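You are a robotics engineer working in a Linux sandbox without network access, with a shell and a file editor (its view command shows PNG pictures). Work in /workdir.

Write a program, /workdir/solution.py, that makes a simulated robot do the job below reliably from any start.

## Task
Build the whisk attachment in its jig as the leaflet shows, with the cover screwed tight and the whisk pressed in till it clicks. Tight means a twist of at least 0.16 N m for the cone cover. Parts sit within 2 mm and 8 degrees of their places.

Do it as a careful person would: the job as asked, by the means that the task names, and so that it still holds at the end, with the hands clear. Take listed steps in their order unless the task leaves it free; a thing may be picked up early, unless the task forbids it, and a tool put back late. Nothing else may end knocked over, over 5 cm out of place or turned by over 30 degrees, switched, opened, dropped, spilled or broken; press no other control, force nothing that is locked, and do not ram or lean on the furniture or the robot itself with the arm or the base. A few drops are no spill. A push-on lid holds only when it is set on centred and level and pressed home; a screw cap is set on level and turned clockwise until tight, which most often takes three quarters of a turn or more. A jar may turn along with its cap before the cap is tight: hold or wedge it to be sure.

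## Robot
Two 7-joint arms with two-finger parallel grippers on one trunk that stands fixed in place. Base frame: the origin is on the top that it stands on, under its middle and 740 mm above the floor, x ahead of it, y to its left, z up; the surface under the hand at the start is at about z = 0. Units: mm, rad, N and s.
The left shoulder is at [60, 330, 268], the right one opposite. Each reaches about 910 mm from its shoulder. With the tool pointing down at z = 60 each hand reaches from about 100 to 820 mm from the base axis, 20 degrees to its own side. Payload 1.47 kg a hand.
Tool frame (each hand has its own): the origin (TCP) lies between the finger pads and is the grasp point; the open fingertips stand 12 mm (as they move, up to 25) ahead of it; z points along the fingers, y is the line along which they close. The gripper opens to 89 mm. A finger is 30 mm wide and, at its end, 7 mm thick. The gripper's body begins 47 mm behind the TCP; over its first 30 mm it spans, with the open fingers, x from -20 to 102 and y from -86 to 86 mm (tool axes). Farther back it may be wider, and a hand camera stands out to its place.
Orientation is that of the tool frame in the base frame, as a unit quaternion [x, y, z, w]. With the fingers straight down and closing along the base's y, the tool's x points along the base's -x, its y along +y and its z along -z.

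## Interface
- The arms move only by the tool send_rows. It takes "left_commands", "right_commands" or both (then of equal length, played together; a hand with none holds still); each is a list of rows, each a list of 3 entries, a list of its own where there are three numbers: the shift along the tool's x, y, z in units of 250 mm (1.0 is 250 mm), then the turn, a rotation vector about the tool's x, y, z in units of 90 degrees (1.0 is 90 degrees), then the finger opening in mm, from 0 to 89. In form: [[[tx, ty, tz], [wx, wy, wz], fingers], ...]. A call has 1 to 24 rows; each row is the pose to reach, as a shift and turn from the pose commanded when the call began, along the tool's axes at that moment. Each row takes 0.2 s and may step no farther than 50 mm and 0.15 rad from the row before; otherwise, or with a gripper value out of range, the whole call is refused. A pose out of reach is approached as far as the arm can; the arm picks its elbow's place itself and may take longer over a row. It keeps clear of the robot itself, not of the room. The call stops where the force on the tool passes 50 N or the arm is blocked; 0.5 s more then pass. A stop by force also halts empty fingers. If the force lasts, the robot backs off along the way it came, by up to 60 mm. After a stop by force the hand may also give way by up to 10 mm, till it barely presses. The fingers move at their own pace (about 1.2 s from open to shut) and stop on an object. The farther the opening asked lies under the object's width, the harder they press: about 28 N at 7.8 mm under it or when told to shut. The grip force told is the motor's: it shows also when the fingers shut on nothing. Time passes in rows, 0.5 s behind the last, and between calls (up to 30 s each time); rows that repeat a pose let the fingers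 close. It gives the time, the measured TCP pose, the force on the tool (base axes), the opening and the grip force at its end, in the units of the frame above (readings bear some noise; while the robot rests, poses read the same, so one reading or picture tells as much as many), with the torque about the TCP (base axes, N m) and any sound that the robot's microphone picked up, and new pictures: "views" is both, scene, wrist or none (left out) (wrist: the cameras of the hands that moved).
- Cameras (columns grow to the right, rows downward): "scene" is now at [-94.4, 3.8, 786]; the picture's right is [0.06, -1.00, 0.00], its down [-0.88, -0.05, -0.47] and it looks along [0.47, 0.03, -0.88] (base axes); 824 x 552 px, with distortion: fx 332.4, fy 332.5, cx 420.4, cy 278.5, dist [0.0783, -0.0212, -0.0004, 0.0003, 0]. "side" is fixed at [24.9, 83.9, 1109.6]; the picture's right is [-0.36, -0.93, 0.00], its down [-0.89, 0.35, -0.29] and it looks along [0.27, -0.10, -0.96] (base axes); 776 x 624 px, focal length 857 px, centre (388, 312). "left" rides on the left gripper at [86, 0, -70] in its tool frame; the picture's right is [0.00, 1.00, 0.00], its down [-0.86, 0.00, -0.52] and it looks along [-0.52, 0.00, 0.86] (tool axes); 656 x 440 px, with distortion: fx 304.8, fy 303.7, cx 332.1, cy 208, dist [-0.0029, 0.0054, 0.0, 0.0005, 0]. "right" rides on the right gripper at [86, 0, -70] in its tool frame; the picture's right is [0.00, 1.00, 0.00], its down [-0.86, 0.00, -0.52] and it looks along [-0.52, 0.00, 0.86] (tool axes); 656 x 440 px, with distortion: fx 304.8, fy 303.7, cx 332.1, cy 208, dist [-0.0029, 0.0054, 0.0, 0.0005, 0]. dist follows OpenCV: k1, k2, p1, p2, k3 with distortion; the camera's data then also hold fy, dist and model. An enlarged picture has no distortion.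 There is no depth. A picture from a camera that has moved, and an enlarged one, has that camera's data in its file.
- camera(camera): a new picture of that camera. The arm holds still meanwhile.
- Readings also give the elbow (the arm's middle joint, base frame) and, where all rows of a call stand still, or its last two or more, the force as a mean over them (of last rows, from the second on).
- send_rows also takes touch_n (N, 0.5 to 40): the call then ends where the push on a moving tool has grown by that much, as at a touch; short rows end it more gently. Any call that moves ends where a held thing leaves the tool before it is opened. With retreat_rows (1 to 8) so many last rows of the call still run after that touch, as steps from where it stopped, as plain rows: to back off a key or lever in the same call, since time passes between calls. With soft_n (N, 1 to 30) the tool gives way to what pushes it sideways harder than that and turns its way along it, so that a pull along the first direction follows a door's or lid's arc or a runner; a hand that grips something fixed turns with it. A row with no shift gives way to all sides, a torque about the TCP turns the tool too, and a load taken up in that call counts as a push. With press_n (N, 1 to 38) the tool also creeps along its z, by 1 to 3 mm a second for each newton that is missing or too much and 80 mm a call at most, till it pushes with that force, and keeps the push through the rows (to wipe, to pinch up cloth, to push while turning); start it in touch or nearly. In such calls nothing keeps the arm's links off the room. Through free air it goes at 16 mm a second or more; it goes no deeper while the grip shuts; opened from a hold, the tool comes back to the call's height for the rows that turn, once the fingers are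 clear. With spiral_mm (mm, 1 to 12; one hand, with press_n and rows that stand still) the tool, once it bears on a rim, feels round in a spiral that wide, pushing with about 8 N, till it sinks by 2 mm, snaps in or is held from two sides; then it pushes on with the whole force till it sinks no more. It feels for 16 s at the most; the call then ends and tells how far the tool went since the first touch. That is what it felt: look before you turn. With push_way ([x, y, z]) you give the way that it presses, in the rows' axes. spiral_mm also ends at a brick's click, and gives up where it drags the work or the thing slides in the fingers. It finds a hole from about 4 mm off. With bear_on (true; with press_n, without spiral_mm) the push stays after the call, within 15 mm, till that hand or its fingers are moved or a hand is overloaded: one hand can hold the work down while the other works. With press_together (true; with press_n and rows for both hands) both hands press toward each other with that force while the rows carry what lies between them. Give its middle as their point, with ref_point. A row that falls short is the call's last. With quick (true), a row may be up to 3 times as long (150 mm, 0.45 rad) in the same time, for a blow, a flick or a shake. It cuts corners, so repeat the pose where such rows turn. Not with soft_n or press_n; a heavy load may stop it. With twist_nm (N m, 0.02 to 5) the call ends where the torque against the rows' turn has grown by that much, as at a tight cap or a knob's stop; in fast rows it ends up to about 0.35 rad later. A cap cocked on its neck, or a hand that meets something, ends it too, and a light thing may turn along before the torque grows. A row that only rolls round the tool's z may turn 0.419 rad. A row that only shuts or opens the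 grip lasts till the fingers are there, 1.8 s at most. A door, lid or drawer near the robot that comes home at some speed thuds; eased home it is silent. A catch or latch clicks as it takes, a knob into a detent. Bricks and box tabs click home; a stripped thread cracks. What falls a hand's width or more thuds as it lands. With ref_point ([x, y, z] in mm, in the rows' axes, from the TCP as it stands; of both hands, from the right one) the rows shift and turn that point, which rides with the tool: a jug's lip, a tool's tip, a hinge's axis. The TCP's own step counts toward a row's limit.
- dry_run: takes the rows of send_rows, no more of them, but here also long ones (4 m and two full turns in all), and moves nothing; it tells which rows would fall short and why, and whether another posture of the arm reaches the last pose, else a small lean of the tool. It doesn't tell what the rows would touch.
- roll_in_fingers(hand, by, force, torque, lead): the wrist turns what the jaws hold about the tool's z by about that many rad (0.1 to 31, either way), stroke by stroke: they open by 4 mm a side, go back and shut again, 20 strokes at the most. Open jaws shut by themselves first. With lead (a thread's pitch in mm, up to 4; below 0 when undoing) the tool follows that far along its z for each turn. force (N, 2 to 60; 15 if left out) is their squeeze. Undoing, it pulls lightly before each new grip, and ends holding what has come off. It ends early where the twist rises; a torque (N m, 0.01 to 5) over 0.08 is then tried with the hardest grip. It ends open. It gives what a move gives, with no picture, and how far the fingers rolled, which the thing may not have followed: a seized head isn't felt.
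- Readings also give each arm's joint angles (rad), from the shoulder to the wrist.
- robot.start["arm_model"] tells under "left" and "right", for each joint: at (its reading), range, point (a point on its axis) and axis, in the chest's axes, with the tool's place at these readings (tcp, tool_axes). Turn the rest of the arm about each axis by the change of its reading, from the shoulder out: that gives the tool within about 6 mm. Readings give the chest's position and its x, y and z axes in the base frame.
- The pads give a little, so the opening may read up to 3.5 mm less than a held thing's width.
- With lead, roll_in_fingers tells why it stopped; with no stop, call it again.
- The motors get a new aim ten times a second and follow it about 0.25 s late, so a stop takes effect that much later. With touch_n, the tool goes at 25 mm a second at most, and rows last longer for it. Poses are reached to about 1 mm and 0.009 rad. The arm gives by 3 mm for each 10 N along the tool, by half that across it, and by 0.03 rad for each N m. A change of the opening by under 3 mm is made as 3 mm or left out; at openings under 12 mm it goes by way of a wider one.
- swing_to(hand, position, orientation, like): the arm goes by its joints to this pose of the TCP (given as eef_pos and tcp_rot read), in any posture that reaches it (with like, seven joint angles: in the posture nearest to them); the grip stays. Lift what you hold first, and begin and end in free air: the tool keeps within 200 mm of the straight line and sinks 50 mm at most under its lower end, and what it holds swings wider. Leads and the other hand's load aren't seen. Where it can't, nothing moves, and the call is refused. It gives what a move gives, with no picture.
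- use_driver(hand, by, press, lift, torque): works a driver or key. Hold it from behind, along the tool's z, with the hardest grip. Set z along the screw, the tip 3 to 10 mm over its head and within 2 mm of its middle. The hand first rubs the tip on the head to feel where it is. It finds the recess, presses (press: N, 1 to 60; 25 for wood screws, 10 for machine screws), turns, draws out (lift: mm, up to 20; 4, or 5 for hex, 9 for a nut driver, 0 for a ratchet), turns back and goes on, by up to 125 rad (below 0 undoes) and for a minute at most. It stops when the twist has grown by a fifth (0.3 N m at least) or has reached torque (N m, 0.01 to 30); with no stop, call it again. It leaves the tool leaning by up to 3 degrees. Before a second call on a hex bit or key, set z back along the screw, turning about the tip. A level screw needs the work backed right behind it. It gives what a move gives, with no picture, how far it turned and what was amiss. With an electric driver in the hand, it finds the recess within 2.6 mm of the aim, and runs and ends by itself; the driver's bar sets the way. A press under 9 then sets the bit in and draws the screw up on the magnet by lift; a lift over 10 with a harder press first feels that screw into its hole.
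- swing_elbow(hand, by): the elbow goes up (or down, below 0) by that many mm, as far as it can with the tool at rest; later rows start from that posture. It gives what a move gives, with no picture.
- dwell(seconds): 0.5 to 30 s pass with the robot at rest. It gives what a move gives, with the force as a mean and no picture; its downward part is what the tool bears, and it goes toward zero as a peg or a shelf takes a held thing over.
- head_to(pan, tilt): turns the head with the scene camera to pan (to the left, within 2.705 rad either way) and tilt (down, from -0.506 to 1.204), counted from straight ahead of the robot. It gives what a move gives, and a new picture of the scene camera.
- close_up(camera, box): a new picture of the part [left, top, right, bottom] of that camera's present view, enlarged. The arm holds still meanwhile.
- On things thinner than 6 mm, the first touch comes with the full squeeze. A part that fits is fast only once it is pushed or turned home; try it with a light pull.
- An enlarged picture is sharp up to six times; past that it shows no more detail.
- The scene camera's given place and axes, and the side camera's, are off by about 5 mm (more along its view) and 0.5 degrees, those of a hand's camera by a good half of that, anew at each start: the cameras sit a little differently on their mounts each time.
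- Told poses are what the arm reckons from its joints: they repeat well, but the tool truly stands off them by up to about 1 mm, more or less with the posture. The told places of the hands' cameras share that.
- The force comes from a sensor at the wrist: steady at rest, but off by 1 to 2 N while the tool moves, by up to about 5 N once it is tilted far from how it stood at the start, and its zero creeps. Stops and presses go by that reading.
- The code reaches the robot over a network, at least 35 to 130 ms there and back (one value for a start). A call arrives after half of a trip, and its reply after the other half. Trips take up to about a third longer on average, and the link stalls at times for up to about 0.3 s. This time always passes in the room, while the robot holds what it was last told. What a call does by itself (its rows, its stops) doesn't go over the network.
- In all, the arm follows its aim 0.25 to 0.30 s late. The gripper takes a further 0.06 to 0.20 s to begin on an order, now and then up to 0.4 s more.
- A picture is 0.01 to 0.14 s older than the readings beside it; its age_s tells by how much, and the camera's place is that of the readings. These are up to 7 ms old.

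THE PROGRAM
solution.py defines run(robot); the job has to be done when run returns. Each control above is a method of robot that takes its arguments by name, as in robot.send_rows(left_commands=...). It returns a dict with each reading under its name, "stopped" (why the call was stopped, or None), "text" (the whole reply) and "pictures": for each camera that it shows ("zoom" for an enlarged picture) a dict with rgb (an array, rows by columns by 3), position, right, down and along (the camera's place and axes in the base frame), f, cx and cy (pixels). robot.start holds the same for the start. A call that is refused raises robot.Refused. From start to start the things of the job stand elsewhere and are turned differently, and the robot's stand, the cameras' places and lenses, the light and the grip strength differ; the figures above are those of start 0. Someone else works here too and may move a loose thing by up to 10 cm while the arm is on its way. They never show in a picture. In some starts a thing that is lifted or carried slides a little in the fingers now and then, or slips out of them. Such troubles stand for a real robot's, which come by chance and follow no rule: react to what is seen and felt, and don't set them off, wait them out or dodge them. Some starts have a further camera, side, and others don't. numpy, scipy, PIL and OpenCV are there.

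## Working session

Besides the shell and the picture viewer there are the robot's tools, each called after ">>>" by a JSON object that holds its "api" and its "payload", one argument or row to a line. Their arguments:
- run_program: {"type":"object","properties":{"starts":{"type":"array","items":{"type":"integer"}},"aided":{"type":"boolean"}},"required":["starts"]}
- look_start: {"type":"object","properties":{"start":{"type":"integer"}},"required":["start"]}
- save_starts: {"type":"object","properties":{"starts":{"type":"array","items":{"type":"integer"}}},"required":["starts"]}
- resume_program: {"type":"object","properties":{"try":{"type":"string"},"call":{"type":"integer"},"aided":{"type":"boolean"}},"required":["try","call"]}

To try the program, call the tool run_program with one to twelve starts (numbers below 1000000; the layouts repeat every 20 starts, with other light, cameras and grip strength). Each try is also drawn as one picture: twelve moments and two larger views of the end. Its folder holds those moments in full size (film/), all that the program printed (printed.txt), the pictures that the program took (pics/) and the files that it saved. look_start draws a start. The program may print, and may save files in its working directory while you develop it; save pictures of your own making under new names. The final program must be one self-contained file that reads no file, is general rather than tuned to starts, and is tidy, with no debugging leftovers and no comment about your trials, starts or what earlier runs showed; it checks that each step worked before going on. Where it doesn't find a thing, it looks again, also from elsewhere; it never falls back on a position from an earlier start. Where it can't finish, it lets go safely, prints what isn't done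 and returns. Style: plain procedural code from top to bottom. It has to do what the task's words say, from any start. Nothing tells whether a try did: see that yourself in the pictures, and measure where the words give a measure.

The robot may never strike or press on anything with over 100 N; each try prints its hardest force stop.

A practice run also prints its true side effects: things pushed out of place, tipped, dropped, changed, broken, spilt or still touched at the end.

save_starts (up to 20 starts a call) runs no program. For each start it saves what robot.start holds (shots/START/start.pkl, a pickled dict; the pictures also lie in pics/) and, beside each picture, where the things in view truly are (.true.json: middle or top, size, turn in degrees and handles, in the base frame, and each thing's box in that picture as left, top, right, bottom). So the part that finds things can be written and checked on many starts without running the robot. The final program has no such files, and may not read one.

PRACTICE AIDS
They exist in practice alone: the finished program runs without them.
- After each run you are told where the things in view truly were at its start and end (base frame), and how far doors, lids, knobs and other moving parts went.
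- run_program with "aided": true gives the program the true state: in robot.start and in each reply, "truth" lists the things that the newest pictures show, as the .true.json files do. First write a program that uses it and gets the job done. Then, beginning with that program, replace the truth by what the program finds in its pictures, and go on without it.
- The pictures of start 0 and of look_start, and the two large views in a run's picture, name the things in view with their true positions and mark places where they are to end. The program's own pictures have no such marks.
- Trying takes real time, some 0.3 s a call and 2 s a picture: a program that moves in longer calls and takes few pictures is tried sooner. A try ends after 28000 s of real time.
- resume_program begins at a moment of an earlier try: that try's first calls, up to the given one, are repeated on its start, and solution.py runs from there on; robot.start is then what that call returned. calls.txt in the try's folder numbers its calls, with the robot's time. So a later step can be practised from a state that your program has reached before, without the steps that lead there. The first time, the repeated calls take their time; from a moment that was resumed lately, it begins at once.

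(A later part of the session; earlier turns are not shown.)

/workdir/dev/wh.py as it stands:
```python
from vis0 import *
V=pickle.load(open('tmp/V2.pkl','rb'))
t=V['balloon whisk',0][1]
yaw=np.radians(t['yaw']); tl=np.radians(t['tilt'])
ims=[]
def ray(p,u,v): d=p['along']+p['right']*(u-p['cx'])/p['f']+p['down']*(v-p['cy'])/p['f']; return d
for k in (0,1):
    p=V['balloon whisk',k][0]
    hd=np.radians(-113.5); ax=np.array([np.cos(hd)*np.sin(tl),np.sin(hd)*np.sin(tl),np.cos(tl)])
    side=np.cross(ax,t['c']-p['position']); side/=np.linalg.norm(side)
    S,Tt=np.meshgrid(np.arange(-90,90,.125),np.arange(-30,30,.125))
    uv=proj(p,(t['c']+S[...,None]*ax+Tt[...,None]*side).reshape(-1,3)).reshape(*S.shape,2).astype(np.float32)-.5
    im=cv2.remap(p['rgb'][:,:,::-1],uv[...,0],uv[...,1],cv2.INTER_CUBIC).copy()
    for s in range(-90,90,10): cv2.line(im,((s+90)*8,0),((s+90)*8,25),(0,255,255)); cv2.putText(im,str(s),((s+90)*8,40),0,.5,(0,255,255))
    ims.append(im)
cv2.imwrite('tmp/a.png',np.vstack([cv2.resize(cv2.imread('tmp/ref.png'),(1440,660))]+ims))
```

View /workdir/tmp/a.png

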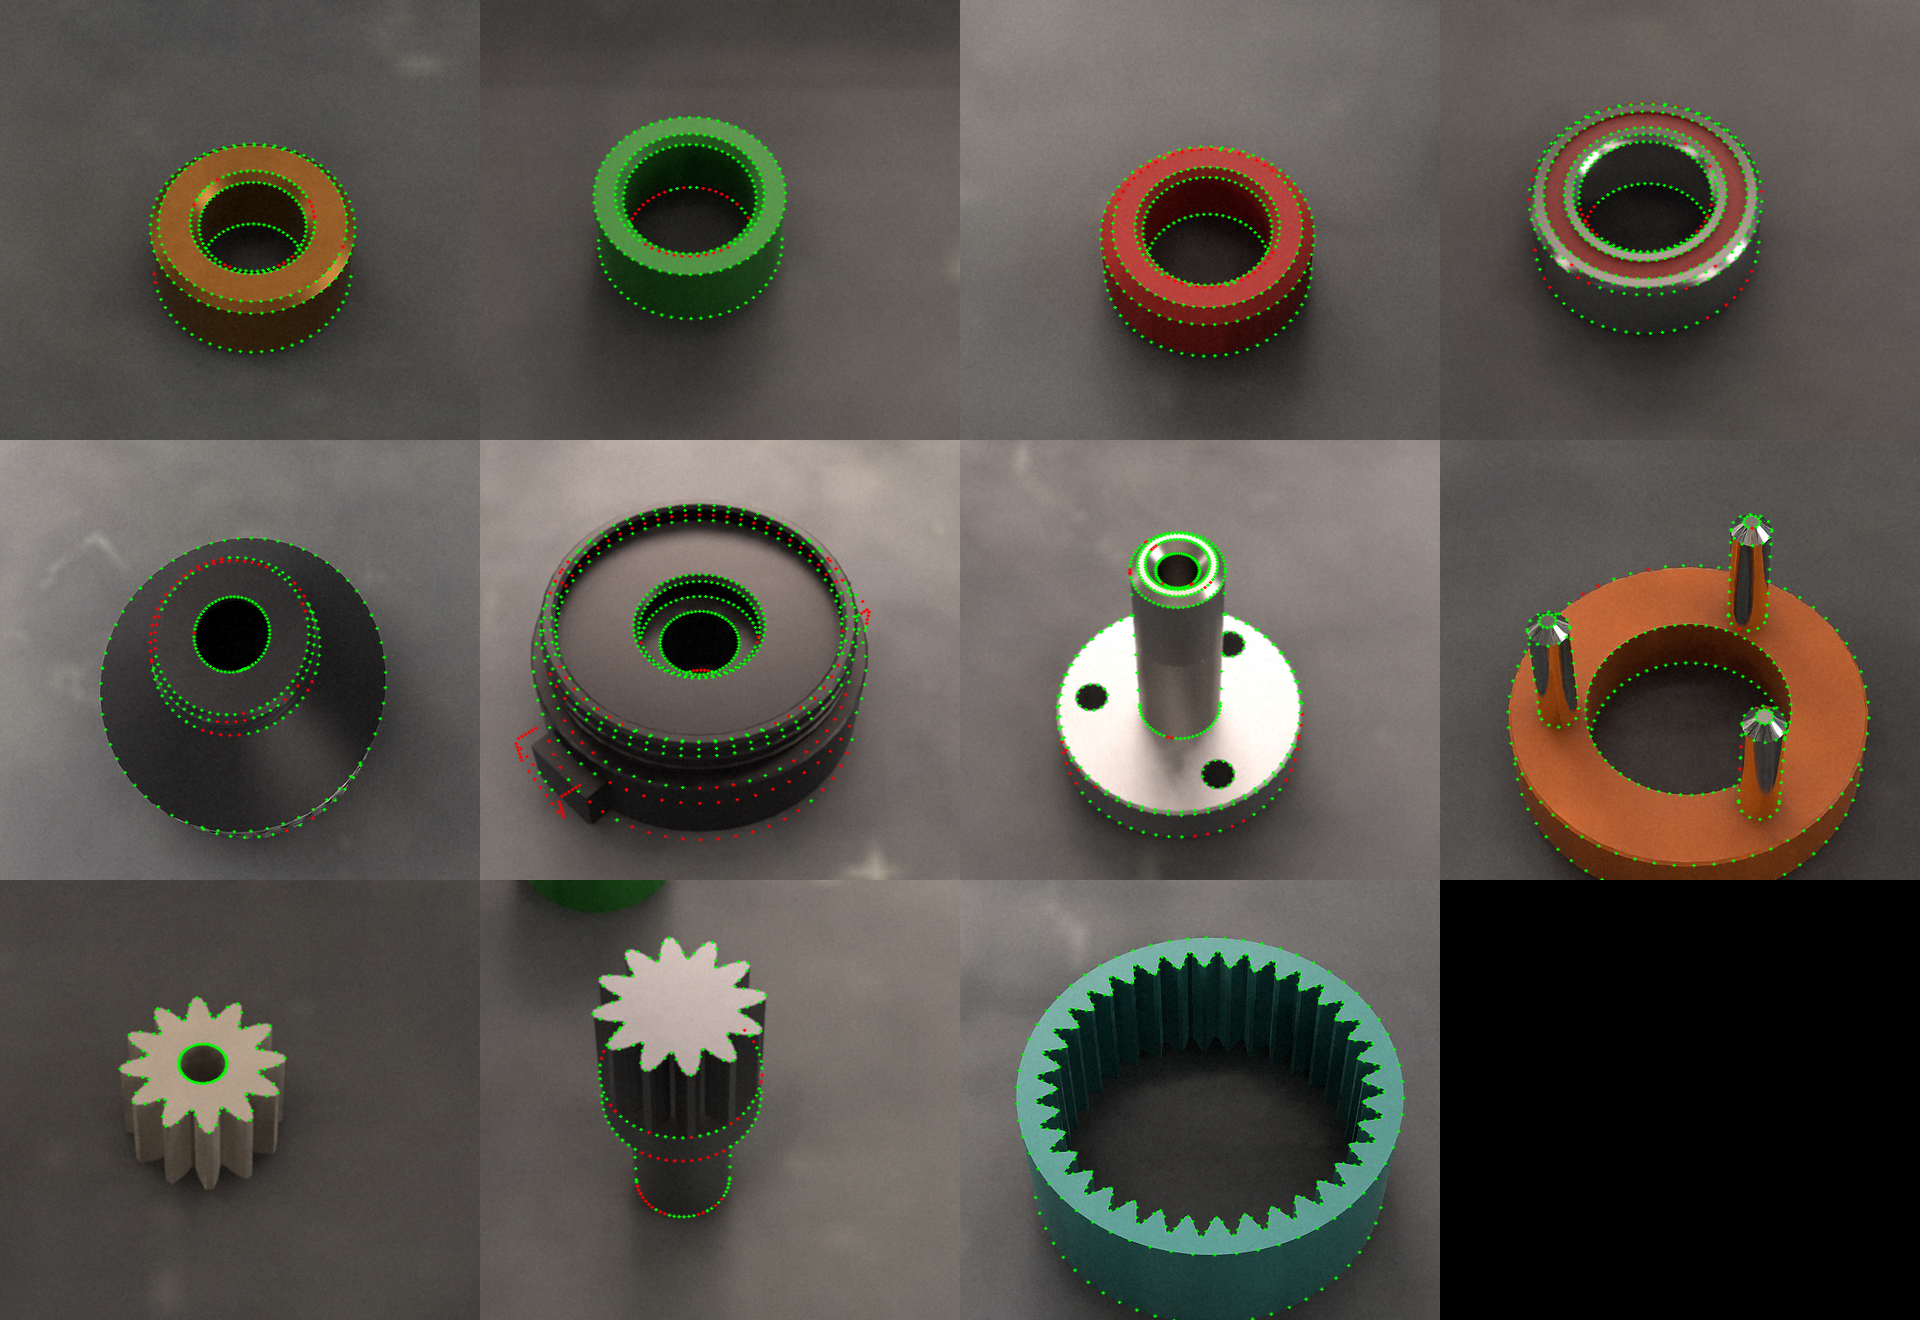

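```bash
cd /workdir; rm tmp/a.png; sed -i "s/np.radians(t\['tilt'\])/np.radians(82)/" dev/wh.py; python3 dev/wh.py
```

```text
(no output)
```

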